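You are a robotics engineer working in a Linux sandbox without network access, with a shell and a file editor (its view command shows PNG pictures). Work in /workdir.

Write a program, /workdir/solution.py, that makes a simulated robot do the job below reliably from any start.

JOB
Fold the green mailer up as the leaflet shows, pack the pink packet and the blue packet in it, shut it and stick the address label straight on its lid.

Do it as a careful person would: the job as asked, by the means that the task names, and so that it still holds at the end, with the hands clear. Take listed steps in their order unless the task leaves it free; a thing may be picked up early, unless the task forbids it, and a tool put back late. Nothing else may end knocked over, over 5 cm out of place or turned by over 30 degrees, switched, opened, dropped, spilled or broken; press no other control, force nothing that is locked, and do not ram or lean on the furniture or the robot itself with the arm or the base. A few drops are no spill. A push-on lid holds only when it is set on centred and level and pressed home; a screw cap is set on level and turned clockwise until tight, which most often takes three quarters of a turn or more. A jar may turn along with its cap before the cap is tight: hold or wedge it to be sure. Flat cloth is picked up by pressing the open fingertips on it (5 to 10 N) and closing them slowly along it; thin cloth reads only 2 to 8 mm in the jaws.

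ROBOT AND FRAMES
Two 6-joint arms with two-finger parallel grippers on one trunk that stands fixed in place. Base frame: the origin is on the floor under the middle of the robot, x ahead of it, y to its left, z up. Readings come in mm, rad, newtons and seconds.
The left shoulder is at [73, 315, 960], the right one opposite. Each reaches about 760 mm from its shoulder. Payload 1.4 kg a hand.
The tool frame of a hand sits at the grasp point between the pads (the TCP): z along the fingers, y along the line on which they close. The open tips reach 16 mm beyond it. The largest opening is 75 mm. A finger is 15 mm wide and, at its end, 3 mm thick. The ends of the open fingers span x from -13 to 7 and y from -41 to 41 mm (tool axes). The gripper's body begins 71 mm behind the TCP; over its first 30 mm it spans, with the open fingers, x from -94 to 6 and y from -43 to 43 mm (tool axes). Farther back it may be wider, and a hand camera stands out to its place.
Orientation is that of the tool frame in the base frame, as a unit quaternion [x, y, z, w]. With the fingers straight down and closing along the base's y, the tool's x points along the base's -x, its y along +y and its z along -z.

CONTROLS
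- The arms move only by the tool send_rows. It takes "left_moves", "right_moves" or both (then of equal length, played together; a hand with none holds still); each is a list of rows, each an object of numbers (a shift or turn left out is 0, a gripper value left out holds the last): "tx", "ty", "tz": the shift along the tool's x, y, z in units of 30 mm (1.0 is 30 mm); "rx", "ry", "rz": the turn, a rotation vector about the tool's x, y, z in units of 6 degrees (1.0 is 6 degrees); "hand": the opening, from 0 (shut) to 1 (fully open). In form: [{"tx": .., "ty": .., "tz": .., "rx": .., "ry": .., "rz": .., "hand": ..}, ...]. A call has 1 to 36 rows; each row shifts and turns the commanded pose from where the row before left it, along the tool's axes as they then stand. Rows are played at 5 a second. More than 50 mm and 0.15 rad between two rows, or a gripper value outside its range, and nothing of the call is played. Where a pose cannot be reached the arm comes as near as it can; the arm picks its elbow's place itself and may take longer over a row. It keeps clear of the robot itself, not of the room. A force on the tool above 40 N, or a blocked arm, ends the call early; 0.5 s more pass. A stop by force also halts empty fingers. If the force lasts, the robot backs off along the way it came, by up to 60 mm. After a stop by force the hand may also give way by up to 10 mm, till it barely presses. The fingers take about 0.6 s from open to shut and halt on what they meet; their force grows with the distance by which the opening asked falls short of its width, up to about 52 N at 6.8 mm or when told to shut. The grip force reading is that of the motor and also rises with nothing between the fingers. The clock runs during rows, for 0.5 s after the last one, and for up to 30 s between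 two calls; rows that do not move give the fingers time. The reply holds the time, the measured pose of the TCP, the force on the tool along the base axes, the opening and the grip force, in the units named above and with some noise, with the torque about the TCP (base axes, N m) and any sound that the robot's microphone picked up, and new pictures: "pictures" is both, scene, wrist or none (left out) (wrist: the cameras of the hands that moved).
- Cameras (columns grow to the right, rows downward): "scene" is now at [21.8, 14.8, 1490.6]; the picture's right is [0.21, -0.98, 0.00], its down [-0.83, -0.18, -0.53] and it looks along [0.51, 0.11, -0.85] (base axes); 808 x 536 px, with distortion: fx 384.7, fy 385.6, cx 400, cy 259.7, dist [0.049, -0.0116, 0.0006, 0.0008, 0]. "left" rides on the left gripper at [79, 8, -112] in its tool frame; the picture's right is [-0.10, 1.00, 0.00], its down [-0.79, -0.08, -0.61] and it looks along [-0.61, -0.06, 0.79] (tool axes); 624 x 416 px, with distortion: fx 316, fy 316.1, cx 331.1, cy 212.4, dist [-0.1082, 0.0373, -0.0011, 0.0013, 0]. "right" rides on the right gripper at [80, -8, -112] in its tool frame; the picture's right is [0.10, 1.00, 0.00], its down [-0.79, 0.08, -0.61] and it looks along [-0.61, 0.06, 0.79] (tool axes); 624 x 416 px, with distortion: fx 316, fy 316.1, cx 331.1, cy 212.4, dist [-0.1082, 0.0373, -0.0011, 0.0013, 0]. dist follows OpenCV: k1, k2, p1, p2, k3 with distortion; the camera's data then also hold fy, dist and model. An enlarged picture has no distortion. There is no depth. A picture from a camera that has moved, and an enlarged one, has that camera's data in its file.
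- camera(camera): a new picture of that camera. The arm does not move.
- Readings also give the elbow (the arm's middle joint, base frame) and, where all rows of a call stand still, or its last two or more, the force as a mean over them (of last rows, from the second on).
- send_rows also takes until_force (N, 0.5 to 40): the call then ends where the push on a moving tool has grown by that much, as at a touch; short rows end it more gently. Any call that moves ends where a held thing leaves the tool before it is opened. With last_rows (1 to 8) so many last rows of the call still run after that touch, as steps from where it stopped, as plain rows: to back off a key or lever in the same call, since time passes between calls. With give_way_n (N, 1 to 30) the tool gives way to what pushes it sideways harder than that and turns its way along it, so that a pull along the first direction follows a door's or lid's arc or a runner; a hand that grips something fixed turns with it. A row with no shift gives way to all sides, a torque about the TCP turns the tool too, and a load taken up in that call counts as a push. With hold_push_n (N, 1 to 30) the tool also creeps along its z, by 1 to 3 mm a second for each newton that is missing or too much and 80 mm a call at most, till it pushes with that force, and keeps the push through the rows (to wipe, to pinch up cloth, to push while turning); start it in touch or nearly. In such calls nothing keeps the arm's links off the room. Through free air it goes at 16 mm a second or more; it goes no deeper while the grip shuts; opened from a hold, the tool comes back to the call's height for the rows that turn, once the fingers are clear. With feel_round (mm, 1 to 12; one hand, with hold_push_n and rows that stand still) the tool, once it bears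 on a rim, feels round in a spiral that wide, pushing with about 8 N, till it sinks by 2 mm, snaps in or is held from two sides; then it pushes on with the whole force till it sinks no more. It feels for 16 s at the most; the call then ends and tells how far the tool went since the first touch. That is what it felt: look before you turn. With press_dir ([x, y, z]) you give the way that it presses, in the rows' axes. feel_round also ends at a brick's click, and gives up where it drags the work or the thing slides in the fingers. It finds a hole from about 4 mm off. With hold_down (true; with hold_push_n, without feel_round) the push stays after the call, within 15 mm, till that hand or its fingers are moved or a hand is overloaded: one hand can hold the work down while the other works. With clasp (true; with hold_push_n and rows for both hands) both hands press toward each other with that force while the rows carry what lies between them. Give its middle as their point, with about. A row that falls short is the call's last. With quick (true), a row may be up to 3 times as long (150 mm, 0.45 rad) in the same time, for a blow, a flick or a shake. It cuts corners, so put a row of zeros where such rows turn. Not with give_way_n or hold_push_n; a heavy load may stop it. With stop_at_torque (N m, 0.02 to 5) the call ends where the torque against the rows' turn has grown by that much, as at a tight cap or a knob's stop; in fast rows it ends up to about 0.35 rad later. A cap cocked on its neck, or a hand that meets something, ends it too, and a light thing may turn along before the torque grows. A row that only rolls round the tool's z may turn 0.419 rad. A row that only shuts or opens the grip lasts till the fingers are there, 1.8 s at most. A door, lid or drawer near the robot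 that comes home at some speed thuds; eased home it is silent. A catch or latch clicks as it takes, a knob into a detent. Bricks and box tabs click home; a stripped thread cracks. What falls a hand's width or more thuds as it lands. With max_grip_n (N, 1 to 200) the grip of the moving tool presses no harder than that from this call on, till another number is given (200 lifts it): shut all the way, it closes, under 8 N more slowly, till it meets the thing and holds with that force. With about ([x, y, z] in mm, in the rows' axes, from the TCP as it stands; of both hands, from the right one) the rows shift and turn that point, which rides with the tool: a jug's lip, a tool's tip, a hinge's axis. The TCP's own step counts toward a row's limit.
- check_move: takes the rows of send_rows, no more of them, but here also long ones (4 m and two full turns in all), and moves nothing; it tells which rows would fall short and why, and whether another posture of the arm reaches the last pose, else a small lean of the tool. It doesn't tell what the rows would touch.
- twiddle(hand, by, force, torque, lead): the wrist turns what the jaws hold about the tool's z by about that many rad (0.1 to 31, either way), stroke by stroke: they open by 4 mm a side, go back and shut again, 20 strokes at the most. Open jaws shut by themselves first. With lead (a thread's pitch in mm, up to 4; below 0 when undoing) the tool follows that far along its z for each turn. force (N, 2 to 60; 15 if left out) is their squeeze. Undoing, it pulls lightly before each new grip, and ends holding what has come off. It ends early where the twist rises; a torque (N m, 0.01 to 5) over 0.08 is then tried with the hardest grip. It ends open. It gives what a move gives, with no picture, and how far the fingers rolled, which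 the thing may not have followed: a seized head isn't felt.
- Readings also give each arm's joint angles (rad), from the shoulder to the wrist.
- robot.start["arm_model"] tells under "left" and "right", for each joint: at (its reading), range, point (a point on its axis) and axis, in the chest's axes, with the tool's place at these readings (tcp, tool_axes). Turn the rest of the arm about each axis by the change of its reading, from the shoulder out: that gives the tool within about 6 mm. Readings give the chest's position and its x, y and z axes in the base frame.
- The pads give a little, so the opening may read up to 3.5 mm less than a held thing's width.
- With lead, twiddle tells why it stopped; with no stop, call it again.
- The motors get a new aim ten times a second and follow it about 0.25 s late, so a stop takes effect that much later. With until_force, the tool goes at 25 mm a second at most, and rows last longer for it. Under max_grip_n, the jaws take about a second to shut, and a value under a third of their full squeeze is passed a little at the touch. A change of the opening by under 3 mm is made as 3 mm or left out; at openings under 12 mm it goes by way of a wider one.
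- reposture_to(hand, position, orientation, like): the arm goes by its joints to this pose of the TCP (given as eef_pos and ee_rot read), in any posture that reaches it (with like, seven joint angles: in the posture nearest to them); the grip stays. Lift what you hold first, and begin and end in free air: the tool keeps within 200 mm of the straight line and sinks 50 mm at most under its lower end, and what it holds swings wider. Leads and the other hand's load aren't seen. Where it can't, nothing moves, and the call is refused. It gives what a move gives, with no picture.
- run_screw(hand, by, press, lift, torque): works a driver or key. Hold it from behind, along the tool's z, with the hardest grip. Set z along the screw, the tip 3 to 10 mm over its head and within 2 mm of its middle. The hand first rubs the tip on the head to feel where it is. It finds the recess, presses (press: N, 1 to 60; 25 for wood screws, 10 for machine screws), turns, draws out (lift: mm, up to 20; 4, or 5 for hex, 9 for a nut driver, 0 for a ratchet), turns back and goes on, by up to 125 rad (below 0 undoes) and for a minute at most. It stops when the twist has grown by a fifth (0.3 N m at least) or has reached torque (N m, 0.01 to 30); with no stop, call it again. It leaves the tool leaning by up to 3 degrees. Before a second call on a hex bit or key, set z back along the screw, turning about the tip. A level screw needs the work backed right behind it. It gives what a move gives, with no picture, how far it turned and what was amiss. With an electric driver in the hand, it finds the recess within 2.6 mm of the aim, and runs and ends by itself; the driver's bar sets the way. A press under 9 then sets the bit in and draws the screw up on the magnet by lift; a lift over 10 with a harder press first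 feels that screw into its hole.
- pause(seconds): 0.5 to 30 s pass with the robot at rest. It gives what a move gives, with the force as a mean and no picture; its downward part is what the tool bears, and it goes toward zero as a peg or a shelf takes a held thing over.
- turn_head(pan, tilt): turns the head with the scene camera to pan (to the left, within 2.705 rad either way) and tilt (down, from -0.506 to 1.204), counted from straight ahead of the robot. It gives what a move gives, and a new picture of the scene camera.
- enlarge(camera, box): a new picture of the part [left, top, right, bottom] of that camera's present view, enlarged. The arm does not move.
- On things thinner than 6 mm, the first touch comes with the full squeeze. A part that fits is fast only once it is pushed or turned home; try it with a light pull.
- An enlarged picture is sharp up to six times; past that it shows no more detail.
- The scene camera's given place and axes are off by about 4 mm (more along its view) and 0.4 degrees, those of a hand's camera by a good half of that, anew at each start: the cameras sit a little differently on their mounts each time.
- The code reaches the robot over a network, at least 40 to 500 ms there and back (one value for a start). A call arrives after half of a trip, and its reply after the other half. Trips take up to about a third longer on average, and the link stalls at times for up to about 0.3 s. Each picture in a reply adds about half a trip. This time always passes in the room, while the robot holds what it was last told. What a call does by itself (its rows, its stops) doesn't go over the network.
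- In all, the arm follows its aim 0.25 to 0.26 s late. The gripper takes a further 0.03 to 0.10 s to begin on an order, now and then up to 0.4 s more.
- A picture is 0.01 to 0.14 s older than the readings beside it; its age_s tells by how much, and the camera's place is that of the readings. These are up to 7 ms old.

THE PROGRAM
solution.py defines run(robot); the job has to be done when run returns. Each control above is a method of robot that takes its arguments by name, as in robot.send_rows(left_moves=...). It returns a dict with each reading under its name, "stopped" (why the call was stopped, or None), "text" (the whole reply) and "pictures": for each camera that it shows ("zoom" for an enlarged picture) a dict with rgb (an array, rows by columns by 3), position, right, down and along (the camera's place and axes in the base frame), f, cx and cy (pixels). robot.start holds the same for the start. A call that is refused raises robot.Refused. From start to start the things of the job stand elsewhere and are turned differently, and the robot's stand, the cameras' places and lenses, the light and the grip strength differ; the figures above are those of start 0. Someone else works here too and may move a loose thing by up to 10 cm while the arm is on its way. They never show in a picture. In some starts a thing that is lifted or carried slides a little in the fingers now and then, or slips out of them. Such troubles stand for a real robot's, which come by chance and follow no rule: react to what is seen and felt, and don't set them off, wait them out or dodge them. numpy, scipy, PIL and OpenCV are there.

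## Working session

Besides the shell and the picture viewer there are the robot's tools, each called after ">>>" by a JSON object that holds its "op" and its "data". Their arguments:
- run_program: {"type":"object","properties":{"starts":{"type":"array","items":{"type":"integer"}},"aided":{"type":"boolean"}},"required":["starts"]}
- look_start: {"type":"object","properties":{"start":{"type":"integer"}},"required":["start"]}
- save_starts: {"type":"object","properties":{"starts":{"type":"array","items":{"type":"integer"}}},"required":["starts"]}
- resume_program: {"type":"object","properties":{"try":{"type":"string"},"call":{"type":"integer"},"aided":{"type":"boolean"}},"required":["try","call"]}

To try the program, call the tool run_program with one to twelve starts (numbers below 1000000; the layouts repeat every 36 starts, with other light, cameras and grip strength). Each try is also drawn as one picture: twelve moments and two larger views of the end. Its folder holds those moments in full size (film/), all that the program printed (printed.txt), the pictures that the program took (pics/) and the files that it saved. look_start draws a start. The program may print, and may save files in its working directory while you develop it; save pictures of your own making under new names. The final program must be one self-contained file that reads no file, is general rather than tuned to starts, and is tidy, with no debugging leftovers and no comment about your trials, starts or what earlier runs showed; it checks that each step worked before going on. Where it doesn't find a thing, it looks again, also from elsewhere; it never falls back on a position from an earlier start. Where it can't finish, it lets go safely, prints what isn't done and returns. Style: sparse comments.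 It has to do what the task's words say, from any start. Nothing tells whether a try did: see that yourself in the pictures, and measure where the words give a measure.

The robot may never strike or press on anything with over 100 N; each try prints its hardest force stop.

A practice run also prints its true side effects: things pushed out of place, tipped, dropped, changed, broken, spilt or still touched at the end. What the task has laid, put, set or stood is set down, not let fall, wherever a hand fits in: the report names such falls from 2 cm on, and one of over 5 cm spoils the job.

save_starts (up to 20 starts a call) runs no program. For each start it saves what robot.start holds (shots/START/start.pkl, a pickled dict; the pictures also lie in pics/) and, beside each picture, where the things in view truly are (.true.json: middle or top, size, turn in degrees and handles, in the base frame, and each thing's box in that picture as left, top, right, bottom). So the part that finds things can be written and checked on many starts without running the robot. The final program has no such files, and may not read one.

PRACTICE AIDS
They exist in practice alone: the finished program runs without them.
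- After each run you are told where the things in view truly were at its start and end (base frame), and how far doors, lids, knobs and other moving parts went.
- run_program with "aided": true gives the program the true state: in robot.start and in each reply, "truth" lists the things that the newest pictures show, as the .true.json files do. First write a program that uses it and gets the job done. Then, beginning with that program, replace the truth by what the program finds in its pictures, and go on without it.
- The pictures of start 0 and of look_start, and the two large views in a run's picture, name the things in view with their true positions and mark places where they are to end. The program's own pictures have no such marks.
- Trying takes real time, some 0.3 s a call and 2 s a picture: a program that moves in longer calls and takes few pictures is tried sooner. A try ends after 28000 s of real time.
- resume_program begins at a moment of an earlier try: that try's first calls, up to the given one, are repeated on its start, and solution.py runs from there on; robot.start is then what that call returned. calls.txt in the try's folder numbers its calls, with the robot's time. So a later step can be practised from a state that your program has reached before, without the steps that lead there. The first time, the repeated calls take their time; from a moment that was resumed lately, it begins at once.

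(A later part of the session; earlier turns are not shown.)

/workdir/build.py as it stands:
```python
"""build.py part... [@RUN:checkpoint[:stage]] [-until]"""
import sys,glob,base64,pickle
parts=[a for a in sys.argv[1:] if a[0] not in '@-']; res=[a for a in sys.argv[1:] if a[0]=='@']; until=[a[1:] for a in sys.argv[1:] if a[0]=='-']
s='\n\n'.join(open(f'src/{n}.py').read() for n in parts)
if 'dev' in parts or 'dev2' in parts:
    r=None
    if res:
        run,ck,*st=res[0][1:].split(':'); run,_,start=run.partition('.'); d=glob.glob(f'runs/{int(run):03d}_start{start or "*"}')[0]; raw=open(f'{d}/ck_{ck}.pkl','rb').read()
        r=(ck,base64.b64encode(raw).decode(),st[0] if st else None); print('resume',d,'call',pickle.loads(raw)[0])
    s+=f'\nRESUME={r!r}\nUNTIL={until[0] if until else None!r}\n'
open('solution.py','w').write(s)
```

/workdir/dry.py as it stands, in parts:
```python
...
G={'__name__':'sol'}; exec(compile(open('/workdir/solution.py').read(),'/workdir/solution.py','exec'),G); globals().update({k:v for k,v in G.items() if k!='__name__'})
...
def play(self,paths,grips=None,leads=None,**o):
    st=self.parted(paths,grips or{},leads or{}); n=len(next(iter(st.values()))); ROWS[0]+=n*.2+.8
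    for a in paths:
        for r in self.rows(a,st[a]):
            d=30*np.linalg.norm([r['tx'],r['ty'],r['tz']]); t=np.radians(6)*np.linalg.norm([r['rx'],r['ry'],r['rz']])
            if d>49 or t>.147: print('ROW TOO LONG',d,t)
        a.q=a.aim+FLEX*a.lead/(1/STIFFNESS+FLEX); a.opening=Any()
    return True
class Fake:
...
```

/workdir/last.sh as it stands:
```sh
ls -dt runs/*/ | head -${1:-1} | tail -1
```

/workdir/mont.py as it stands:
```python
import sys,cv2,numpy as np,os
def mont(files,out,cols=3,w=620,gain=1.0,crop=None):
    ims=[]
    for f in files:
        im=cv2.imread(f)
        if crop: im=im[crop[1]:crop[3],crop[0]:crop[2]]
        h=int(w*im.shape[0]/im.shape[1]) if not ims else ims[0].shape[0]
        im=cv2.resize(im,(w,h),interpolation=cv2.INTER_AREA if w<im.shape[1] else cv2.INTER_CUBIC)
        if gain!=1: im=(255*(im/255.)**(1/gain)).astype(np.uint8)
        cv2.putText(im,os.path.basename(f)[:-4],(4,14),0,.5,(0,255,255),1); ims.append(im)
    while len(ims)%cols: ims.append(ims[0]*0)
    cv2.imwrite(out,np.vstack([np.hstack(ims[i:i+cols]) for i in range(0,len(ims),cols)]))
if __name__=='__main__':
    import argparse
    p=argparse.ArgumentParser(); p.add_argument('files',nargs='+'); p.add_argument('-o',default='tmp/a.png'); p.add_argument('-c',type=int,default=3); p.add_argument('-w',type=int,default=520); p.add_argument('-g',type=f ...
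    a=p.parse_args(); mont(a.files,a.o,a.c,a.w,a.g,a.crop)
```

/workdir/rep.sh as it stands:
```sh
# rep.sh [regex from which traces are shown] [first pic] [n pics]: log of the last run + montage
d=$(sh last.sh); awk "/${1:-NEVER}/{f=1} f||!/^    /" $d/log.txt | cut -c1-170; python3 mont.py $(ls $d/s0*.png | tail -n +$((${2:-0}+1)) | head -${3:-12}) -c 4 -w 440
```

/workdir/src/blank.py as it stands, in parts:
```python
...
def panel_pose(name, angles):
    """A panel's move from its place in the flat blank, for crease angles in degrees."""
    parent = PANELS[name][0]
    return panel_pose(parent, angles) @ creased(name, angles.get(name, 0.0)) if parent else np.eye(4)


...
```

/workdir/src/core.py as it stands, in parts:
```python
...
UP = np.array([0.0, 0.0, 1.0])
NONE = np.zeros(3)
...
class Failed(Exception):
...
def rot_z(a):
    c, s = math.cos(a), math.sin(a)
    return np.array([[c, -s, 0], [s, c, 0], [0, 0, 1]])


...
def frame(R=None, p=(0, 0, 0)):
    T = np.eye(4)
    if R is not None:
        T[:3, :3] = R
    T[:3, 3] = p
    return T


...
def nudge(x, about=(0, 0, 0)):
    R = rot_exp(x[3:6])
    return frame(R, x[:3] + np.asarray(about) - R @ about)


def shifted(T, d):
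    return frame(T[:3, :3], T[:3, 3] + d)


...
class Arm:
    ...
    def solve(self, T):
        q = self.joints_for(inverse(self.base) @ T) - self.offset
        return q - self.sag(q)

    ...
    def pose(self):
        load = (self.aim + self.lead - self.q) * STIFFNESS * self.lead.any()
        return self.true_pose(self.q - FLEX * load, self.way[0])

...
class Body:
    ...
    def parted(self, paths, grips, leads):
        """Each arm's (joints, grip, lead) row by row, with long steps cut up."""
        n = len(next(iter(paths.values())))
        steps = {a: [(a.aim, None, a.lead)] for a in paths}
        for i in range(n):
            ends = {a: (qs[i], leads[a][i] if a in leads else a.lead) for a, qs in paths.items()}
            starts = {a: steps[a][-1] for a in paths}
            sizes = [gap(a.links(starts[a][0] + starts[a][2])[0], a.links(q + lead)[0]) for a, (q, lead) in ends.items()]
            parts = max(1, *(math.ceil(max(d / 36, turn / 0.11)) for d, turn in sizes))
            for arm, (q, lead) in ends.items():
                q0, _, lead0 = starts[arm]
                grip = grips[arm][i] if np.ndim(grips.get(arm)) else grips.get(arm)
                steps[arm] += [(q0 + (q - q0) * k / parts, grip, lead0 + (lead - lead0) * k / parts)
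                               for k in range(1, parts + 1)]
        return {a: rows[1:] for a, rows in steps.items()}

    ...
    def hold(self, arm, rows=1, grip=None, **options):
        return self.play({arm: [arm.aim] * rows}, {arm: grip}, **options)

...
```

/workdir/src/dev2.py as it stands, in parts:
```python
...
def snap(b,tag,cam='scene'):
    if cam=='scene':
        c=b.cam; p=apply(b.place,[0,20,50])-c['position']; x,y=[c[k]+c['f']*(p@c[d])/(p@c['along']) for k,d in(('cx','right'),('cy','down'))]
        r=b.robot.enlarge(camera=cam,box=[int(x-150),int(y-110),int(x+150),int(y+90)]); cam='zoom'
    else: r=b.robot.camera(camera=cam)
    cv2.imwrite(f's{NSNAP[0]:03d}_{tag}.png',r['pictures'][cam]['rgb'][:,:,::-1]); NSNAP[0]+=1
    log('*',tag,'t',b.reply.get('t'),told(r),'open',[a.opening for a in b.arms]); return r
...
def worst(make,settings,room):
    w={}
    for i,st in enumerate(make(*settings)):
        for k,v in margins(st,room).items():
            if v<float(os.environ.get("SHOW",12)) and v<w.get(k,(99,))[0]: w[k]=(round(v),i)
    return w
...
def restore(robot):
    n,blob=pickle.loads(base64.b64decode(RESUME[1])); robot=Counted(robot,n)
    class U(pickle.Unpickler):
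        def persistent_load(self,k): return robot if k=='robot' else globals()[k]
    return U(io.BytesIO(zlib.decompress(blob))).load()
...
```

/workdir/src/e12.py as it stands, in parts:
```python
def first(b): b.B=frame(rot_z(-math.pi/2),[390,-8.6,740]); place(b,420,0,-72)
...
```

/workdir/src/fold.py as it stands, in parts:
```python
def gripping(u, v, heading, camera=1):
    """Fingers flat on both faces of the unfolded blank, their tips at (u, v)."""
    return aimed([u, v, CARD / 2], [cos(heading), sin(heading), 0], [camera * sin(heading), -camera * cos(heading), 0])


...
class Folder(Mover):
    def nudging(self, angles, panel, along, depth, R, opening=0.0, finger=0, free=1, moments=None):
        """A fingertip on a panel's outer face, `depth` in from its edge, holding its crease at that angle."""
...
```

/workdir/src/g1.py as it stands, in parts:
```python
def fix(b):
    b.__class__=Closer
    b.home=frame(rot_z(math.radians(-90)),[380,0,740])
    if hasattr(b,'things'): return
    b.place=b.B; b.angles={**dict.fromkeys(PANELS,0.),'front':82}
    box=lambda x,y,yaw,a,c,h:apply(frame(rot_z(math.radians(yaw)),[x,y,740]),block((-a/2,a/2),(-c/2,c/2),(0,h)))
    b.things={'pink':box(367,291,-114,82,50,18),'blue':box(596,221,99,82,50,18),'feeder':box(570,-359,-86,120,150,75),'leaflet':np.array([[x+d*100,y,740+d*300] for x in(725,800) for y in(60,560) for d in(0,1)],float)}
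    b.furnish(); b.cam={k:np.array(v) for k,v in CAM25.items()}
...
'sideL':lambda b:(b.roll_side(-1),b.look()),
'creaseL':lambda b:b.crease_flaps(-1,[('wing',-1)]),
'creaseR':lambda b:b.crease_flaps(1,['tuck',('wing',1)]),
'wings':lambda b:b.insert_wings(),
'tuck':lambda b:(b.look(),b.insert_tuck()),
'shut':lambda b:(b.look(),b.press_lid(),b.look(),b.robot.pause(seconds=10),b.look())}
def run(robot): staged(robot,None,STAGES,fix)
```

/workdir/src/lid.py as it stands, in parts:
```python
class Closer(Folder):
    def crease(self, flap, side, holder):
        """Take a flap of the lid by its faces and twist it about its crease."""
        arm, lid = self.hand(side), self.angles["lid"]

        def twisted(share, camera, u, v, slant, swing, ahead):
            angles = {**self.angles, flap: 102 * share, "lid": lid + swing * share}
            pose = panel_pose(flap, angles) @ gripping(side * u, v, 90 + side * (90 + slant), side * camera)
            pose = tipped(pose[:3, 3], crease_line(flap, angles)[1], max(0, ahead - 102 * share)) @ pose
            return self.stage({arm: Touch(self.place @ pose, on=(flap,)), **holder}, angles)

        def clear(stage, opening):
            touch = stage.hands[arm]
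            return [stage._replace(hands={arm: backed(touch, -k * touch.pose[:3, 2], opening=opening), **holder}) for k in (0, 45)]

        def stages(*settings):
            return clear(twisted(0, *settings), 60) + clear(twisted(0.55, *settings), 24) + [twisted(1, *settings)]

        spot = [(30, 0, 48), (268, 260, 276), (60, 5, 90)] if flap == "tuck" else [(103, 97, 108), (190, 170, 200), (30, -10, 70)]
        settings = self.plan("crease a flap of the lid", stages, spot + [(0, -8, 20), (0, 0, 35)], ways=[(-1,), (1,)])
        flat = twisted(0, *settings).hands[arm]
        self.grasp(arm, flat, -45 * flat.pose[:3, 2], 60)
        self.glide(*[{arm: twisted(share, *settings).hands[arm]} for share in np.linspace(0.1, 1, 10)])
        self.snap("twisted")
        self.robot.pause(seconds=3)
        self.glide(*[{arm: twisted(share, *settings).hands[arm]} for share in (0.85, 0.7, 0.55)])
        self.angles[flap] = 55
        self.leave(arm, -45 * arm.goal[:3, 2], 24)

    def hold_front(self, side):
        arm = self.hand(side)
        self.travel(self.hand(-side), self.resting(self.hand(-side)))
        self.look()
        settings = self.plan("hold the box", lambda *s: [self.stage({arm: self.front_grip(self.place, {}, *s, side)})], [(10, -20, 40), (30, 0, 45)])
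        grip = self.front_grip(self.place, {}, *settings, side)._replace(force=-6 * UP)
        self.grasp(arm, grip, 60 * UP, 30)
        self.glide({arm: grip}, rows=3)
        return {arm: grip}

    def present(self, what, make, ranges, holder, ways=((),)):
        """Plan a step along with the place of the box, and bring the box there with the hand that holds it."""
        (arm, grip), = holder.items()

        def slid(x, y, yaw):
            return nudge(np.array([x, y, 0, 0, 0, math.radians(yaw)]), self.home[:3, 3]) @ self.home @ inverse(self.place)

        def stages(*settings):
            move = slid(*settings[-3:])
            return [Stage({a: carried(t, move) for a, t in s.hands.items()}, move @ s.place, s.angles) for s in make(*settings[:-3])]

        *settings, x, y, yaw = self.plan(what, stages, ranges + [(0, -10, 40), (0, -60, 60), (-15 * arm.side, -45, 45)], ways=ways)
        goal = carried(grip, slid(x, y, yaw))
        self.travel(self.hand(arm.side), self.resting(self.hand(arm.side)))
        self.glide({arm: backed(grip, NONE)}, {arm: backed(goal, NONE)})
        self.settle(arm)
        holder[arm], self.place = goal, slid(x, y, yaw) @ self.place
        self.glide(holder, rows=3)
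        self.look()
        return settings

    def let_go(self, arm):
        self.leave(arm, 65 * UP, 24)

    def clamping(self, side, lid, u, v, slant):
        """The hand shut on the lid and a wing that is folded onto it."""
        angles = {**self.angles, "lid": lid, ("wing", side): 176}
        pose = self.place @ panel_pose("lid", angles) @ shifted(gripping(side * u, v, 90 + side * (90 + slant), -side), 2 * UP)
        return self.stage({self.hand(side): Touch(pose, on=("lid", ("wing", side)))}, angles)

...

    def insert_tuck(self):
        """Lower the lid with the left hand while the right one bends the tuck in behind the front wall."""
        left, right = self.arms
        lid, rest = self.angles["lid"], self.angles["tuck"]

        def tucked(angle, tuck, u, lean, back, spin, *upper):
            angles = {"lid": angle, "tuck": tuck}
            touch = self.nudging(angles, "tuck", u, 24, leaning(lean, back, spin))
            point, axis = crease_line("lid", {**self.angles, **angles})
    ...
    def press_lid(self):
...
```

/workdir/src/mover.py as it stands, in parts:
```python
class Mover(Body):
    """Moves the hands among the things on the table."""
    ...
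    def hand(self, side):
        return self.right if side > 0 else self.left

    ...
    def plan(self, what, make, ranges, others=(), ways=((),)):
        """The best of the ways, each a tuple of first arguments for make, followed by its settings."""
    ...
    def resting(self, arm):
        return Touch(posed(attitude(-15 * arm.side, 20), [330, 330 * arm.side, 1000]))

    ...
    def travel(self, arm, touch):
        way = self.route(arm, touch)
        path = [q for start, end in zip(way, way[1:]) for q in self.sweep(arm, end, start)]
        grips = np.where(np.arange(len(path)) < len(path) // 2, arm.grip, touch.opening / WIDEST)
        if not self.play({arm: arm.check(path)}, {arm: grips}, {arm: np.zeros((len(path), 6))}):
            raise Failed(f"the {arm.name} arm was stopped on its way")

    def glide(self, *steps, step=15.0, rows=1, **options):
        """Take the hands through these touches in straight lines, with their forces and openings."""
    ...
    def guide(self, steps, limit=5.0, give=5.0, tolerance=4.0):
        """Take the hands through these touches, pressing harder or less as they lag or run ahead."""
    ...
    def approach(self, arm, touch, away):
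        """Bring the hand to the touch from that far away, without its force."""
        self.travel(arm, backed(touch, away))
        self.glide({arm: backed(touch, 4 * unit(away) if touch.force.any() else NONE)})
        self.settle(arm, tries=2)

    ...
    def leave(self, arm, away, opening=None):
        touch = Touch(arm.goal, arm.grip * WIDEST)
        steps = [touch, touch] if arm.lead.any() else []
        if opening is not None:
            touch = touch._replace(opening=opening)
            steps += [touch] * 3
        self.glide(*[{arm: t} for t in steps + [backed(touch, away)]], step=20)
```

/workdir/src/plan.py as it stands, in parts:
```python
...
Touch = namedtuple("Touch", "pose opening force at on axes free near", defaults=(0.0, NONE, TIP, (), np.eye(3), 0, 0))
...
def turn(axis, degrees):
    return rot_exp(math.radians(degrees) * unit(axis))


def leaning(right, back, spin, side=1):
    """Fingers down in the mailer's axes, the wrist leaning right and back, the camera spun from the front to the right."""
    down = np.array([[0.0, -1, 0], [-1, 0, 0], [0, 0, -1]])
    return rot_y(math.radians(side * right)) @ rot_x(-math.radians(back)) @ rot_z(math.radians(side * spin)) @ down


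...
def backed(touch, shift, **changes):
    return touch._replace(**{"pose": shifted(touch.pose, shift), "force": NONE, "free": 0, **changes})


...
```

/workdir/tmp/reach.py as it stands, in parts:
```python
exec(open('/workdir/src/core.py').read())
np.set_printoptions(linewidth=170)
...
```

```bash
cd /workdir && sh rep.sh NEVER 6 20
```

```text
* look t 677.2 green [380, 0, 741] -83 tilt 0 Li=90 Lt=90 Lw=57 Ri=86 Ro=90 Rt=93 Rw=57 back=89 front=90 lid=-32 tuck=57 open [0.0, 24.1]
plan hold the box [10. 30.] {}
plan flatten a wing [ 47.8 183.7   4.9  -1.  -29.3  18.7] {'left fingers': (9, 0), 'left joints': (11, 2), 'left room': (12, 4)}
* look t 690.2 green [379, -29, 742] -71 tilt 0 Lbe=90 Lfe=90 Li=90 Lo=90 Lt=90 Ri=86 Ro=90 Rt=93 back=90 front=90 lid=-32 open [0.0, 2.2]
* pushed t 698.6 green [378, -29, 741] -71 tilt 0 Lbe=90 Lfe=90 Lt=90 Lw=133 Ri=86 Ro=90 Rt=93 back=90 front=90 lid=-30 tuck=57 open [63.6, 2.2]
* flat t 701.1 green [378, -29, 742] -71 tilt 1 Lbe=90 Lfe=90 Lt=90 Lw=172 Ri=86 Ro=90 Rt=93 back=90 front=91 lid=-32 tuck=57 open [6.2, 2.2]
* look t 712.9 green [378, -29, 741] -72 tilt 0 Lbe=90 Lfe=90 Li=90 Lo=90 Lt=90 Lw=100 Rw=57 back=90 front=90 lid=-33 tuck=57 open [49.8, 0.0]
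plan hold the box [10. 30.] {}
plan flatten a wing [ 48.  176.   10.6  40.   59.9  -8.7] {'right joints': (2, 0), 'right fingers': (4, 0)}
   joints right [0.49, 0.72, 2.46, -1.51, 0.76, -0.97]
* look t 731.3 green [420, 60, 742] -98 tilt 0 Lbe=90 Li=90 Lo=90 Lt=90 Lw=100 Rfe=90 Ri=87 Ro=90 Rt=93 back=90 front=90 open [2.2, 0.0]
* pushed t 737.9 green [419, 66, 741] -96 tilt 0 Lbe=90 Li=90 Lo=90 Lt=90 Rfe=90 Rt=93 Rw=128 back=90 front=91 lid=-27 tuck=57 open [2.2, 64.1]
* flat t 740.4 green [418, 66, 742] -97 tilt 0 Lbe=90 Li=90 Lo=90 Lt=90 Rfe=90 Rt=93 Rw=172 back=90 front=91 lid=-32 tuck=57 open [2.2, 5.0]
* swung t 752.3 green [420, 69, 743] -99 tilt 1 Lt=90 Lw=100 Rfe=90 Ri=87 Ro=90 Rt=93 Rw=172 back=91 front=91 lid=44 tuck=57 open [0.0, 5.0]
== ck tuck call 443 t 761.3 real 166
* look t 761.3 green [440, 16, 742] -123 tilt 0 Lbe=90 Lt=90 Lw=99 Ri=87 Ro=90 Rt=93 Rw=142 back=91 front=91 lid=15 tuck=57 open [0.0, 16.2]
plan bring the tuck in [ 25.   39.4 -59.3  -2.9  30.5   0.  110.8] {'left joints': (-21, 1), 'right joints': (10, 4), 'right room': (6, 2), 'hands': (6, 2), 'commands': (
   joints left [0.55, 1.26, 0.25, 1.68, 1.06, -1.93]
FAILED there is no room to bring the tuck in
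* failed t 761.3 green [440, 16, 742] -123 tilt 0 Lbe=90 Lt=90 Lw=99 Ri=87 Ro=90 Rt=93 Rw=142 back=91 front=91 lid=15 tuck=57 open [0.0, 16.2]
== ck end call 445 t 761.3 real 172
```

View /workdir/tmp/a.png

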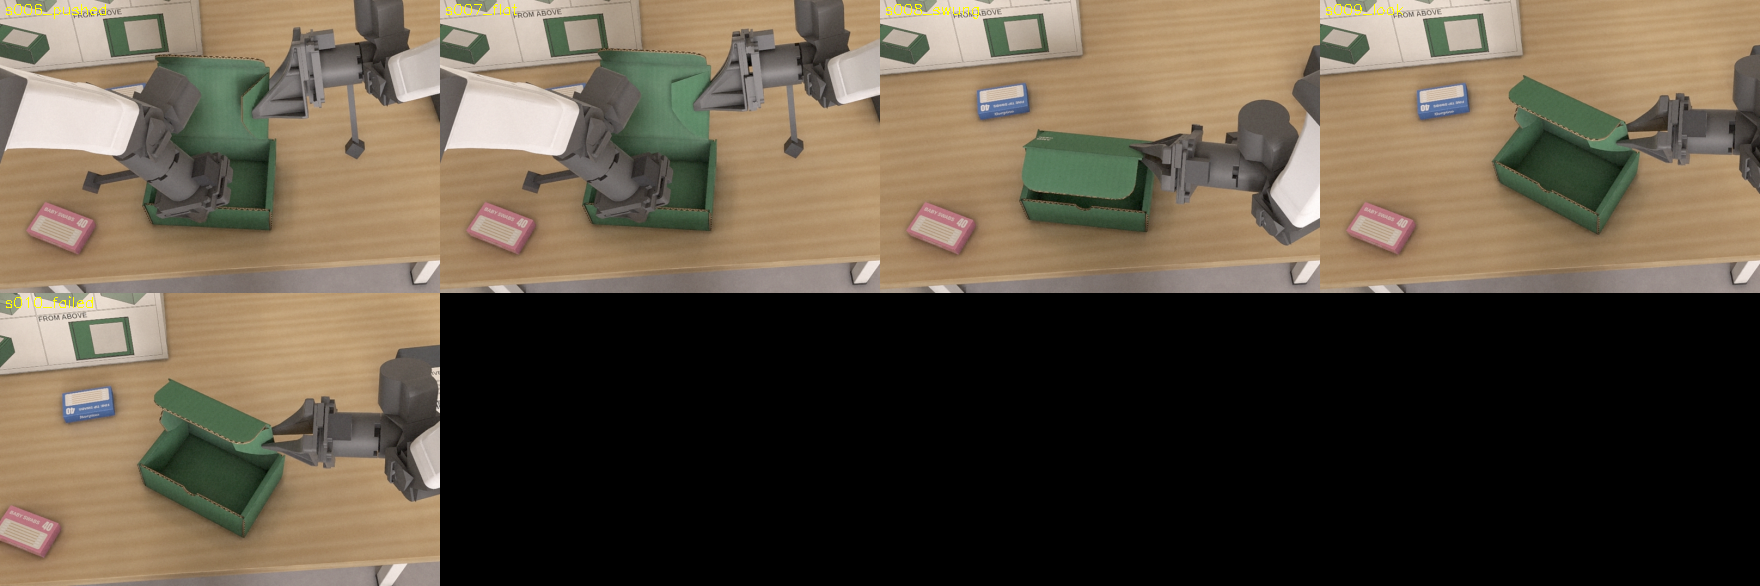

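```bash
cd /workdir && python3 - <<'EOF'
s=open('/workdir/src/lid.py').read()
a=s.index("    def clamping("); c=s.index("    def insert_tuck(")
s=s[:a]+'''    def clamping(self, side, lid, u, v, slant, opening=0.0, place=None):
        """The hand on the lid and a wing that is folded onto it, one finger lying against the lid."""
        angles, place = {**self.angles, "lid": lid, ("wing", side): 172}, self.place if place is None else place
        grip = shifted(gripping(side * u, v, 90 + side * (90 + slant), -side), max(2, opening / 2 - 4) * UP)
        return self.stage({self.hand(side): Touch(place @ panel_pose("lid", angles) @ grip, opening, on=("lid", ("wing", side)))}, angles, place)

    def unclamping(self, side, lid, grip, place=None):
        stage = self.clamping(side, lid, *grip, 60, place)
        return [stage._replace(hands={arm: backed(t, k * side * stage.place[:3, 0]) for arm, t in stage.hands.items()}) for k in (0, 55)]

    def flatten_wing(self, side, holder, swung):
        """Fold a creased wing right onto the lid, so that it will stay past the square."""
        arm, lid = self.hand(side), self.angles["lid"]

        def pushing(away, force, *grip):
            stage = self.clamping(side, lid, *grip)
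            outward = side * self.place[:3, 0]
            return stage._replace(hands={arm: backed(stage.hands[arm], away * outward, opening=64, force=-force * outward), **holder})

        grip = self.present("flatten a wing", lambda *s: [pushing(68, 0, *s), pushing(0, 0, *s), self.clamping(side, swung, *s)],
                            [(44, 38, 48), (190, 176, 200), (0, -30, 30)], holder)
        steps = [{arm: pushing(*state, *grip).hands[arm]} for state in ((68, 0), (54, 0), (27, 3.5), (0, 2.5))]
        self.travel(arm, steps[0][arm])
        self.glide(*steps[1:], step=7)
        self.snap("pushed")
        self.hold(arm, 1, 0)
        self.glide(self.clamping(side, lid, *grip).hands, rows=2)
        if not 4 < arm.opening < 12:
            raise Failed("a wing did not fold")
        self.angles["wing", side] = 100
        return grip

    def insert_wings(self):
        holder = self.hold_front(1)
        lid = self.angles["lid"]
        grip = self.flatten_wing(-1, holder, lid)
        self.glide(*[stage.hands for stage in self.unclamping(-1, lid, grip)], rows=6)
        self.let_go(self.right)

    def swing_lid(self):
        holder = self.hold_front(-1)
        lid = self.angles["lid"]
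        grip = self.flatten_wing(1, holder, 45)
        self.let_go(self.left)
        self.travel(self.left, self.resting(self.left))
        self.glide(*[{self.right: self.clamping(1, angle, *grip).hands[self.right]._replace(force=-2.5 * UP)} for angle in np.linspace(lid, 45, 12)])
        self.snap("swung")
        self.robot.pause(seconds=4)
        shift = self.plan("set the box down", lambda *s: self.unclamping(1, 16, grip, self.near_home(*s)), [(0, -10, 40), (0, -60, 60), (0, -45, 45)])
        self.glide(*[self.clamping(1, angle, *grip).hands for angle in (36, 26, 16)])
        self.place, self.angles["lid"] = self.near_home(*shift), 16
        self.glide(self.clamping(1, 16, *grip).hands, *[stage.hands for stage in self.unclamping(1, 16, grip)], rows=8)

'''+s[c:]
s=s.replace('''    def present(''','''    def near_home(self, x, y, yaw):
        return frame(turn(UP, yaw) @ self.home[:3, :3], self.home[:3, 3] + [x, y, 0])

    def present(''')
s=s.replace('''nudge(np.array([x, y, 0, 0, 0, math.radians(yaw)]), self.home[:3, 3]) @ self.home @ inverse''','self.near_home(x, y, yaw) @ inverse')
open('/workdir/src/lid.py','w').write(s)
s=open('/workdir/src/g1.py').read()
s=s.replace("'tuck':lambda","'swing':lambda b:b.swing_lid(),\n'tuck':lambda")
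open('/workdir/src/g1.py','w').write(s)
EOF
python3 build.py core blank shape plan mover fold lid dev2 cal25 g1 @56:wings && python3 dry.py bring 2>&1 | grep -v '^  [ F]*[~F]'
```

```text
resume runs/056_start25 call 396
plan hold the box [10. 30.] {}
plan flatten a wing [ 47.3 181.6   5.   11.1 -13.4  20.3] {'left joints': (11, 0), 'left room': (10, 0), 'left fingers': (10, 2)}
== swing 32 s
plan hold the box [10. 30.] {}
plan flatten a wing [ 48.  176.1  10.8  39.9  60.   -8.1] {'right joints': (3, 2), 'right fingers': (4, 2)}
plan set the box down [-0.3 11.9 -9.4] {'right fingers': (8, 0)}
== tuck 79 s
plan bring the tuck in [ 10.5   4.8 -46.5  71.9  66.7   9.1 101.6] {'left joints': (12, 1), 'right room': (2, 2), 'right fingers': (7, 4), 'commands': (10, 4)}
== shut 129 s
plan press the lid [10.  0. -0.] {}
== end 142 s
```

```bash
cd /workdir && cat > scan.py <<'EOF'
"""scan.py 'code using b' 'angles dict' [xs] [ys] [yaws]: least plan margin by box pose"""
import sys
code,ang=sys.argv[1:3]; xs,ys,yaws=[eval(a) for a in (sys.argv[3:]+['(340,380,420)','(-50,0,60)','(-120,-105,-90,-75,-60,-45)'][len(sys.argv)-3:])]; sys.argv=sys.argv[:1]
exec(open('/workdir/dry.py').read().split("try: G['run']")[0])
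res=[]
def planned(b,what,make,s):
    w=worst(make,s,b.room); res.append(min([(v[0],k) for k,v in w.items()]+[(12,'')]))
Mover.planned=planned; Mover.travel=lambda b,a,t:b.play({a:[a.solve(t.pose)]})
for x in xs:
  for y in ys:
    row=[]
    for yaw in yaws:
        b=restore(Fake()); fix(b); b.home=b.place=frame(rot_z(np.radians(yaw)),[x,y,740]); b.angles.update(eval(ang)); res.clear()
        try: eval(code); ok=' '
        except Failed as e: ok='!'
        m=min(res) if res else (0,'?'); row.append('%4d%s%-8s'%(m[0],ok,''.join(w[:n] for w,n in zip(m[1].split(),(1,6))) if ' ' in m[1] else m[1]))
    print(x,'%4d'%y,*row,flush=True)
EOF
python3 scan.py 'b.insert_tuck()' "{'lid':16,('wing',1):100,('wing',-1):100}"
```

```text
340  -50  -14!rroom     -20!rroom      -1 rroom       8 rroom      11 rjoints    12         
340    0  -10!rroom     -18!rroom     -13!rroom      11 rroom      12            12         
340   60  -12!rroom     -21!rroom     -20!rroom       3 rroom      12            12         
ROW TOO LONG 49.10120618152136 0.1143799598426696
380  -50    5 rroom       3 rroom       9 rroom      12            12            12         
380    0    1 rroom       2 rroom       7 rfinger    12            12            12         
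380   60   -4 rfinger     0 rroom       4 rroom      11 rfinger    12            12         
ROW TOO LONG 35.248387323535766 0.15683109164465062
ROW TOO LONG 36.434142685584355 0.15069864325511456
ROW TOO LONG 49.163341676073685 0.1128041590347189
420  -50  -21!ljoints    11 rfinger    12            12            12            12         
420    0  -20!ljoints     9 commands   12            12            12            12         
420   60    1 rfinger    12            10 rfinger    12            12            12         
```

```bash
cd /workdir && python3 - <<'EOF'
s=open('/workdir/src/core.py').read()
s=s.replace('''            parts = max(1, *(math.ceil(max(d / 36, turn / 0.11)) for d, turn in sizes))
''','''            swings = [np.abs(q - starts[a][0]).max() / 0.2 for a, (q, _) in ends.items()]
            parts = math.ceil(max(1, *swings, *(max(d / 36, turn / 0.11) for d, turn in sizes)))
''')
open('/workdir/src/core.py','w').write(s)
s=open('/workdir/src/lid.py').read()
a=s.index("    def insert_wings("); c=s.index("    def insert_tuck(")
s=s[:a]+'''    def fold_right_wing(self):
        holder = self.hold_front(-1)
        if self.angles["wing", 1] < 40:
            self.crease(("wing", 1), 1, holder)
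        lid = self.angles["lid"]
        grip = self.flatten_wing(1, holder, lid)
        self.glide(*[stage.hands for stage in self.unclamping(1, lid, grip)], rows=6)
        self.let_go(self.left)

    def swing_lid(self):
        left, right = self.arms
        holder = self.hold_front(1)
        for flap in ("tuck", ("wing", -1)):
            if self.angles[flap] < 40:
                self.crease(flap, -1, holder)
        lid = self.angles["lid"]
        grip = self.flatten_wing(-1, holder, 45)
        self.let_go(right)
        self.travel(right, self.resting(right))
        self.glide(*[{left: self.clamping(-1, angle, *grip).hands[left]._replace(force=-2.5 * UP)} for angle in np.linspace(lid, 45, 12)])
        self.snap("swung")
        self.robot.pause(seconds=4)
        shift = self.plan("set the box down", lambda *s: self.unclamping(-1, 16, grip, self.near_home(*s)), [(0, -10, 40), (0, -60, 60), (28, 15, 45)])
        self.glide(*[self.clamping(-1, angle, *grip).hands for angle in (36, 26, 16)])
        self.place, self.angles["lid"] = self.near_home(*shift), 16
        self.glide(self.clamping(-1, 16, *grip).hands, *[stage.hands for stage in self.unclamping(-1, 16, grip)], rows=8)

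'''+s[c:]
s=s.replace('''settings = self.plan("crease a flap of the lid", stages, spot + [(0, -8, 20), (0, 0, 35)], ways=[(-1,), (1,)])''','''settings = self.present("crease a flap of the lid", stages, spot + [(0, 0, 35)], holder)''')
s=s.replace("def twisted(share, camera, u, v, slant, swing, ahead)","def twisted(share, u, v, slant, ahead)").replace(', "lid": lid + swing * share','').replace("side * camera)","-side)").replace('''        arm, lid = self.hand(side), self.angles["lid"]

        def twisted''','''        arm = self.hand(side)

        def twisted''').replace("holder, ways=((),)):","holder):").replace("45, 45)], ways=ways)","45, 45)])")
open('/workdir/src/lid.py','w').write(s)
s=open('/workdir/src/g1.py').read()
s=s.replace("insert_wings","fold_right_wing")
s='\n'.join(l for l in s.split('\n') if 'crease_flaps' not in l)
open('/workdir/src/g1.py','w').write(s)
EOF
python3 build.py core blank shape plan mover fold lid dev2 cal25 g1 @55:end:wings && python3 dry.py bring 2>&1 | grep -v '^  [ F]*[~F]'; python3 build.py core blank shape plan mover fold lid dev2 cal25 g1 @56:wings
```

```text
resume runs/055_start25 call 351
plan hold the box [10. 30.] {}
plan crease a flap of the lid [103.1 190.2  39.    8.6  -2.8  13.3  -1.5] {'hands': (3, 4)}
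plan flatten a wing [ 47.5 185.8   5.1   4.7  29.5 -16.3] {'right joints': (6, 0), 'right fingers': (5, 2)}
== swing 53 s
plan hold the box [10. 30.] {}
plan crease a flap of the lid [ 36.8 267.9  26.2   0.   -0.   -0.   15. ] {}
plan crease a flap of the lid [108.  200.   18.9  25.1  -3.5  24.5 -15.6] {'left joints': (12, 1), 'left fingers': (-2, 4), 'hands': (-18, 4), 'commands': (7, 4)}
Traceback (most recent call last):
sol.Failed: there is no room to crease a flap of the lid
resume runs/056_start25 call 396
```

>>> {"op": "resume_program", "data": {"try": "runs/056_start25", "call": 396, "aided": true}}

```text
start 25: the program ran to its end; ended at 871 s after 127 calls; force stops 0; side effects: none; picture: runs/059_start25/film.png
truly, at the start (base frame, mm): green mailer middle [390.0, -9.0, 742.0], turned -90.0 degrees; pink packet middle [367.0, 291.0, 749.0], turned -114.0 degrees; green mailer inside top [394.0, -9.0, 743.0], turned -90.0 degrees; blue packet middle [596.0, 221.0, 749.0], turned 99.0 degrees; address label middle [543.0, -362.0, 815.0], turned -86.0 degrees; green mailer right front ear middle [301.0, -120.0, 742.0], turned to -0.0 degrees (shut 90.0, open 0.0); green mailer right outer wall middle [390.0, -129.0, 742.0], turned to 0.0 degrees (shut 90.0, open 0.0); green mailer right wall top middle [390.0, -163.0, 742.0], turned to -0.0 degrees (shut 90.0, open 0.0); green mailer right inner wall middle [390.0, -198.0, 742.0], turned to -0.0 degrees (shut 90.0, open 0.0); green mailer front wall middle [300.0, -9.0, 742.0], turned to -0.0 degrees (shut 90.0, open 0.0); green mailer left front ear middle [301.0, 102.0, 742.0], turned to 0.0 degrees (shut 90.0, open 0.0); green mailer right back ear middle [479.0, -120.0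, 742.0], turned to -0.0 degrees (shut 90.0, open 0.0); green mailer left wall top middle [390.0, 146.0, 742.0], turned to -0.0 degrees (shut 90.0, open 0.0); green mailer left outer wall middle [390.0, 111.0, 742.0], turned to 0.0 degrees (shut 90.0, open 0.0); green mailer left inner wall middle [390.0, 181.0, 742.0], turned to -0.0 degrees (shut 90.0, open 0.0); green mailer back wall middle [481.0, -8.0, 742.0], turned to -0.1 degrees (shut 90.0, open 0.0)
truly, at the end (base frame, mm): green mailer middle [382.0, 48.0, 741.0], turned -56.0 degrees; pink packet middle [367.0, 291.0, 749.0], turned -114.0 degrees; green mailer inside top [385.0, 50.0, 743.0], turned -56.0 degrees; blue packet middle [595.0, 222.0, 749.0], turned 98.0 degrees; green mailer lid middle [390.0, 54.0, 837.0], turned to 54.6 degrees (shut 90.0, open 0.0); green mailer tuck flap middle [328.0, 12.0, 863.0], turned to 45.6 degrees (shut 90.0, open 0.0); green mailer right lid wing middle [421.0, -17.0, 818.0], turned to 93.6 degrees (shut 90.0, open 0.0); green mailer left lid wing middle [339.0, 105.0, 818.0], turned to 103.2 degrees (shut 90.0, open 0.0); green mailer right wall top middle [429.0, -23.0, 804.0], turned to 92.8 degrees (shut 90.0, open 0.0); green mailer front wall middle [333.0, 15.0, 773.0], turned to 91.0 degrees (shut 90.0, open 0.0); green mailer left wall top middle [334.0, 118.0, 805.0], turned to 89.5 degrees (shut 90.0, open 0.0); green mailer right inner wall middle [427.0, -20.0, 773.0], turned to 86.6 degrees (shut 90.0, open 0.0); green mailer back wall middle [430.0, 80.0, 773.0], turned to 91.2 degrees (shut 90.0, open 0.0); green mailer right outer wall middle [431.0, -26.0, 773.0], turned to 89.6 degrees (shut 90.0, open 0.0); green mailer left front ear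 middle [307.0, 100.0, 771.0], turned to 89.5 degrees (shut 90.0, open 0.0); green mailer left outer wall middle [332.0, 121.0, 773.0], turned to 89.6 degrees (shut 90.0, open 0.0)
truly, parts that move: green mailer right front ear turns from 90 (shut) to 0 (open) degrees: -0 at the start, -0 to 89.5 on the way, 89.5 at the end; green mailer right outer wall turns from 90 (shut) to 0 (open) degrees: 0 at the start, 0 to 89.6 on the way, 89.6 at the end; green mailer right wall top turns from 90 (shut) to 0 (open) degrees: -0 at the start, -0 to 92.9 on the way, 92.8 at the end; green mailer right inner wall turns from 90 (shut) to 0 (open) degrees: -0 at the start, -0 to 86.6 on the way, 86.6 at the end; green mailer front wall turns from 90 (shut) to 0 (open) degrees: -0 at the start, -0 to 91.2 on the way, 91 at the end; green mailer left front ear turns from 90 (shut) to 0 (open) degrees: 0 at the start, 0 to 89.5 on the way, 89.5 at the end; green mailer right back ear turns from 90 (shut) to 0 (open) degrees: -0 at the start, -0 to -0 on the way, -0 at the end; green mailer left wall top turns from 90 (shut) to 0 (open) degrees: -0 at the start, -0 to 89.6 on the way, 89.5 at the end
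```

```bash
cd /workdir && sh rep.sh NEVER 6 20
```

```text
* look t 676.4 green [380, 0, 741] -83 tilt 0 Lbe=90 Li=90 Lo=90 Lt=90 Lw=57 Ri=86 Ro=90 Rt=93 back=89 front=90 lid=-32 open [0.0, 0.0]
plan hold the box [10. 30.] {}
plan flatten a wing [ 47.5 179.1   6.9  18.9  37.8 -19.8] {'right joints': (10, 0), 'right fingers': (9, 2)}
* look t 689.5 green [399, 38, 742] -110 tilt 0 Lbe=90 Li=90 Lo=90 Lt=90 Lw=57 Rfe=90 Ri=86 Ro=90 Rt=93 back=90 front=90 lid=-32 open [2.2, 0.0]
* pushed t 698.2 green [399, 39, 741] -109 tilt 0 Lbe=90 Li=90 Lo=90 Lt=90 Rfe=90 Ri=86 Rt=93 Rw=132 back=90 front=90 lid=-32 tuck=57 open [2.2, 63.8]
== ck swing call 417 t 706.8 real 72
* look t 712.9 green [400, 39, 741] -109 tilt 0 Lt=90 Lw=56 Rfe=90 Ri=86 Ro=90 Rt=93 Rw=94 back=90 front=90 lid=-32 tuck=57 open [0.0, 60.5]
plan hold the box [10. 30.] {}
plan flatten a wing [ 48.  176.    8.7  40.  -59.9  11.2] {'left joints': (8, 2), 'left fingers': (9, 2)}
* look t 730.6 green [419, -59, 742] -78 tilt 0 Lbe=90 Lfe=90 Li=90 Lo=90 Lt=90 Ri=86 Ro=90 Rt=93 Rw=94 back=90 front=90 open [0.0, 2.2]
* pushed t 738.2 green [418, -59, 741] -79 tilt 0 Lbe=90 Lfe=90 Lt=90 Lw=133 Ri=86 Ro=90 Rt=93 back=90 front=90 lid=-32 tuck=57 open [64.1, 2.2]
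* swung t 752.5 green [421, -61, 743] -77 tilt 1 Lbe=90 Lfe=90 Li=90 Lo=90 Lt=90 Lw=172 Rw=94 back=91 front=91 lid=44 tuck=57 open [6.4, 0.0]
plan set the box down [ 2.9 55.6 19.3] {'left joints': (10, 1), 'left room': (10, 0), 'left fingers': (9, 0)}
== ck tuck call 442 t 764.9 real 186
* look t 764.9 green [389, 48, 741] -66 tilt 0 Lbe=90 Lfe=90 Li=90 Lo=90 Lt=90 Lw=104 Rw=94 back=91 front=90 lid=14 tuck=57 open [59.6, 0.0]
plan bring the tuck in [  5.3  35.5 -52.1  58.5  45.   20.   60. ] {}
* pushed t 774.8 green [389, 48, 741] -66 tilt 0 Lbe=90 Lfe=90 Li=90 Lo=90 Lt=90 Lw=103 Rt=93 Rw=94 front=90 lid=44 tuck=67 open [59.6, 0.0]
* pushed t 793.3 green [407, 60, 741] -60 tilt 0 Lbe=90 Lfe=90 Li=90 Lo=90 Lt=90 Lw=103 Rw=94 back=91 front=90 lid=64 tuck=75 open [0.0, 0.0]
* bent t 793.3 green [407, 60, 741] -60 tilt 0 Lfe=90 Li=90 Lo=90 Lt=90 Lw=103 Rt=93 Rw=94 back=91 front=90 lid=64 tuck=75 open [0.0, 0.0]
* lowered t 810.4 green [408, 63, 741] -56 tilt 0 Lfe=90 Li=90 Lo=90 Lt=90 Lw=103 Rfe=90 Rw=94 back=91 front=90 lid=74 tuck=58 open [0.0, 0.0]
* free t 812.0 green [408, 63, 741] -56 tilt 0 Lfe=90 Li=90 Lo=90 Lt=90 Lw=103 Rt=93 Rw=94 back=91 front=90 lid=74 tuck=58 open [0.0, 0.0]
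* down t 823.5 green [402, 63, 741] -56 tilt 0 Lfe=90 Li=90 Lo=90 Lt=90 Lw=103 Rt=93 Rw=94 back=91 front=91 lid=86 tuck=54 open [0.0, 0.0]
== ck shut call 500 t 827.8 real 289
* look t 827.8 green [398, 59, 741] -56 tilt 0 Lfe=90 Li=90 Lo=90 Lt=90 Lw=103 Rw=94 back=91 front=91 lid=52 tuck=54 open [0.0, 0.0]
plan press the lid [ 19.   -9.  -17.9] {}
* pressed t 846.9 green [392, 53, 741] -56 tilt 0 Lt=90 Lw=103 Rfe=90 Ri=87 Ro=90 Rt=93 Rw=94 back=91 front=91 lid=87 tuck=40 open [0.0, 0.0]
* look t 859.8 green [382, 48, 741] -56 tilt 0 Lt=90 Lw=103 Rfe=90 Ri=87 Ro=90 Rt=93 Rw=94 back=91 front=91 lid=55 tuck=46 open [0.0, 0.0]
* look t 859.8 green [382, 48, 741] -56 tilt 0 Lt=90 Lw=103 Rfe=90 Ri=87 Ro=90 Rt=93 Rw=94 back=91 front=91 lid=55 tuck=46 open [0.0, 0.0]
== ck end call 523 t 859.8 real 344
```

View /workdir/tmp/a.png

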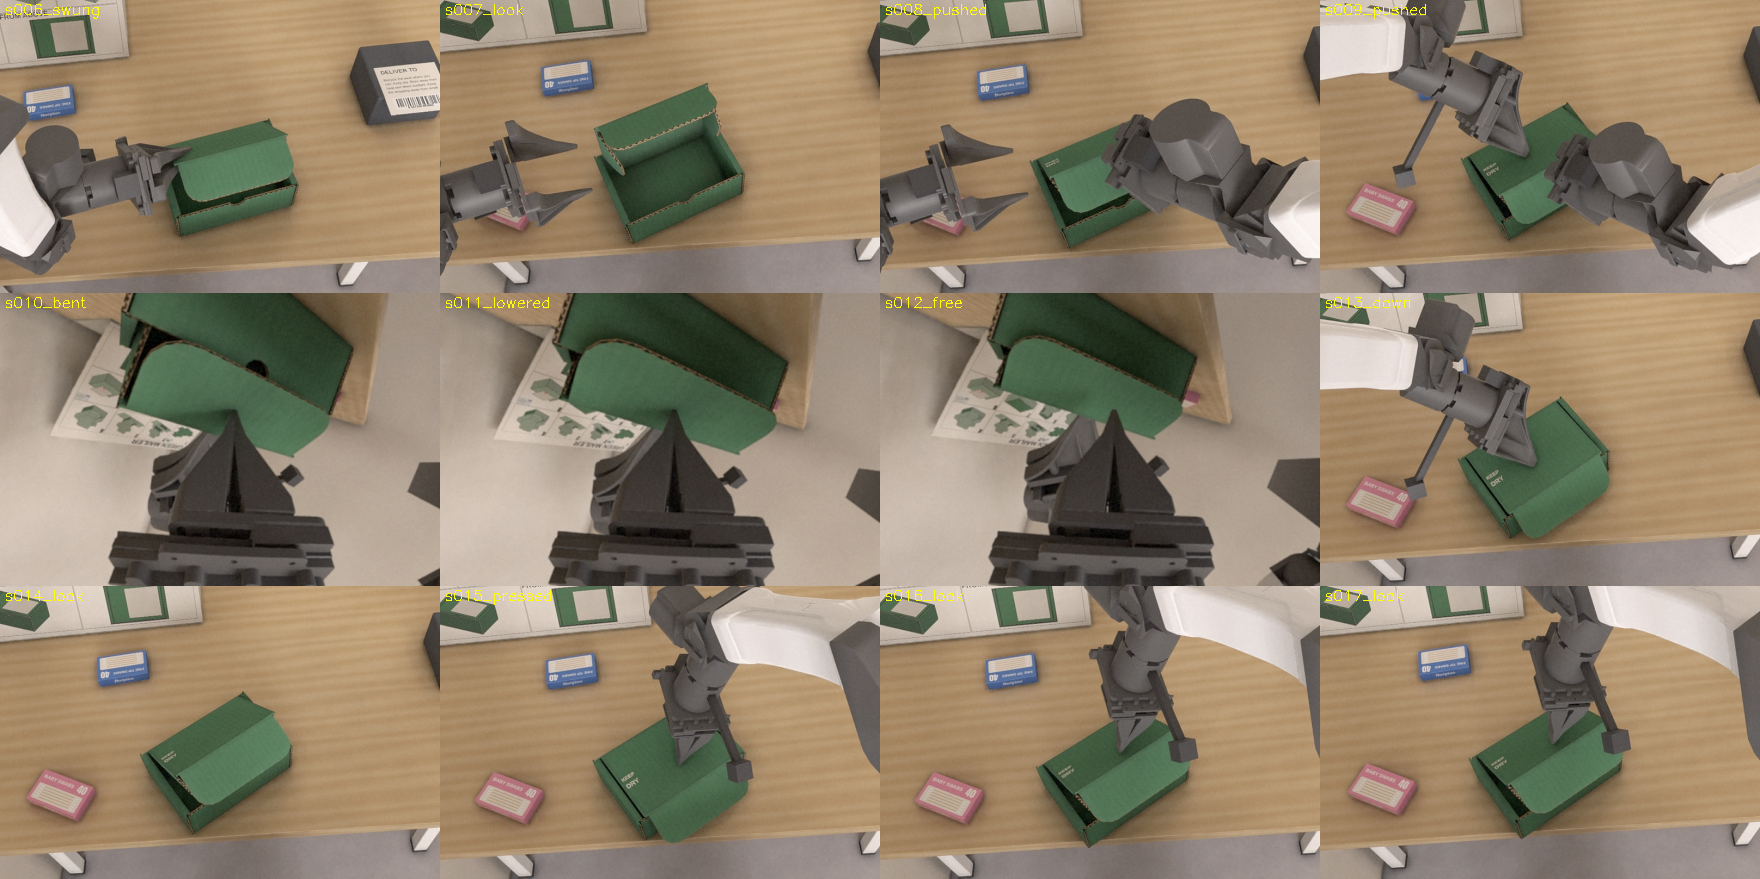

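```bash
cd /workdir
python3 - <<'EOF'
s=open('/workdir/src/lid.py').read()
a=s.index("    def insert_tuck(")
s=s[:a]+'''    def shut_lid(self):
        """With the left hand as a stop behind the box, one right finger bends the tuck in and the other lowers the lid."""
        left, right = self.arms
        lid, rest, behind = self.angles["lid"], self.angles["tuck"], self.place[:3, 1]

        def tucking(angle, tuck, depth, closing, u, lean, back, *stop):
            angles, R = {"lid": angle, "tuck": tuck}, turn([-1, 0, 0], back) @ leaning(lean, 0, 90)
            lower = self.nudging(angles, "tuck", u, depth, R, 0, -1)
            upper = self.nudging(angles, "lid", u, 28, R, 0, 1, moments={"lid": closing})
            span = (lower.pose[:3, 3] - upper.pose[:3, 3]) @ upper.axes[0] / max(0.1, -lower.pose[:3, 1] @ upper.axes[0])
            touch = self.nudging(angles, "tuck", u, depth, R, min(span + 8 * (not closing), 72), -1, 2)
            touch = touch._replace(force=touch.force + upper.force, on=("lid", "tuck"))
            held = self.nudging(angles, "back", u, 20, leaning(*stop, -1))
            return self.stage({right: touch, left: held._replace(force=-max(0, touch.force @ behind - 0.5) * behind)}, angles)

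        def shutting(angle, push, u, lean, back, *stop):
            angles = {"lid": angle, "tuck": np.interp(angle, [67, 90], [103, 90])}
            touch = self.nudging(angles, "lid", u, 26, turn([-1, 0, 0], back) @ leaning(lean, 0, 90), 56, 1, 2)
            return self.stage({right: touch._replace(force=-push * UP)}, angles)

        def stages(*settings):
            first, *later = (tucking(*course[i], *settings) for i in (0, 4, 8, -1))
            return [first._replace(hands={arm: backed(t, away[arm]) for arm, t in first.hands.items()}), *later, shutting(90, 12, *settings)]

        away = {left: 15 * behind + 15 * UP, right: 30 * UP}
        course = [(*state, 11, 0) for state in [*np.linspace((lid, rest), (40, rest + 14), 4), (43, 82), (45, 91), (46, 100)]]
        course += [(48, 108, 16, 0), (53, 111, 20, 150), (58, 111, 23, 250), (63, 111, 25, 280), (68, 109, 26, 300)]
        settings = self.plan("shut the lid", stages, [(5, -20, 25), (20, 0, 45), (-26, -40, -15), (55, 20, 75), (25, 0, 50), (80, -90, 130)])
        steps = [tucking(*state, *settings).hands for state in course]
        self.approach(left, backed(steps[0][left], NONE), away[left])
        self.approach(right, backed(steps[0][right], 8 * UP), away[right])
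        self.guide([{right: hands[right]} for hands in steps[:3]], limit=3)
        for part in (steps[3:5], steps[5:7], steps[7:9], steps[9:10], steps[10:11], steps[11:]):
            self.guide(part, limit=4)
            self.snap("tuck", "right")
        self.glide({left: backed(steps[-1][left], 3 * behind), **shutting(68, 2, *settings).hands}, rows=4)
        self.snap("free", "right")
        self.guide([shutting(angle, 4, *settings).hands for angle in (74, 80, 85, 89)], limit=6)
        self.snap("down", "right")
        self.glide(shutting(90, 14, *settings).hands, rows=4)
        self.snap("pressed", "right")
        self.robot.pause(seconds=10)
        self.angles.update({"lid": 90, "tuck": 90})
        self.leave(right, 70 * UP)
        self.leave(left, away[left])
'''
open('/workdir/src/lid.py','w').write(s)
s=open('/workdir/src/g1.py').read()
s=s.replace("b.insert_tuck()","b.shut_lid()").replace("b.press_lid(),b.look(),","")
open('/workdir/src/g1.py','w').write(s)
EOF
python3 build.py core blank shape plan mover fold lid dev2 cal25 g1 @59:tuck && python3 dry.py shut 2>&1 | grep -v '^  [ F]*[~F]'
```

```text
resume runs/059_start25 call 442
plan shut the lid [ -2.6  24.8 -22.2  52.8  27.6  99.2] {}
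== shut 39 s
== end 39 s
```

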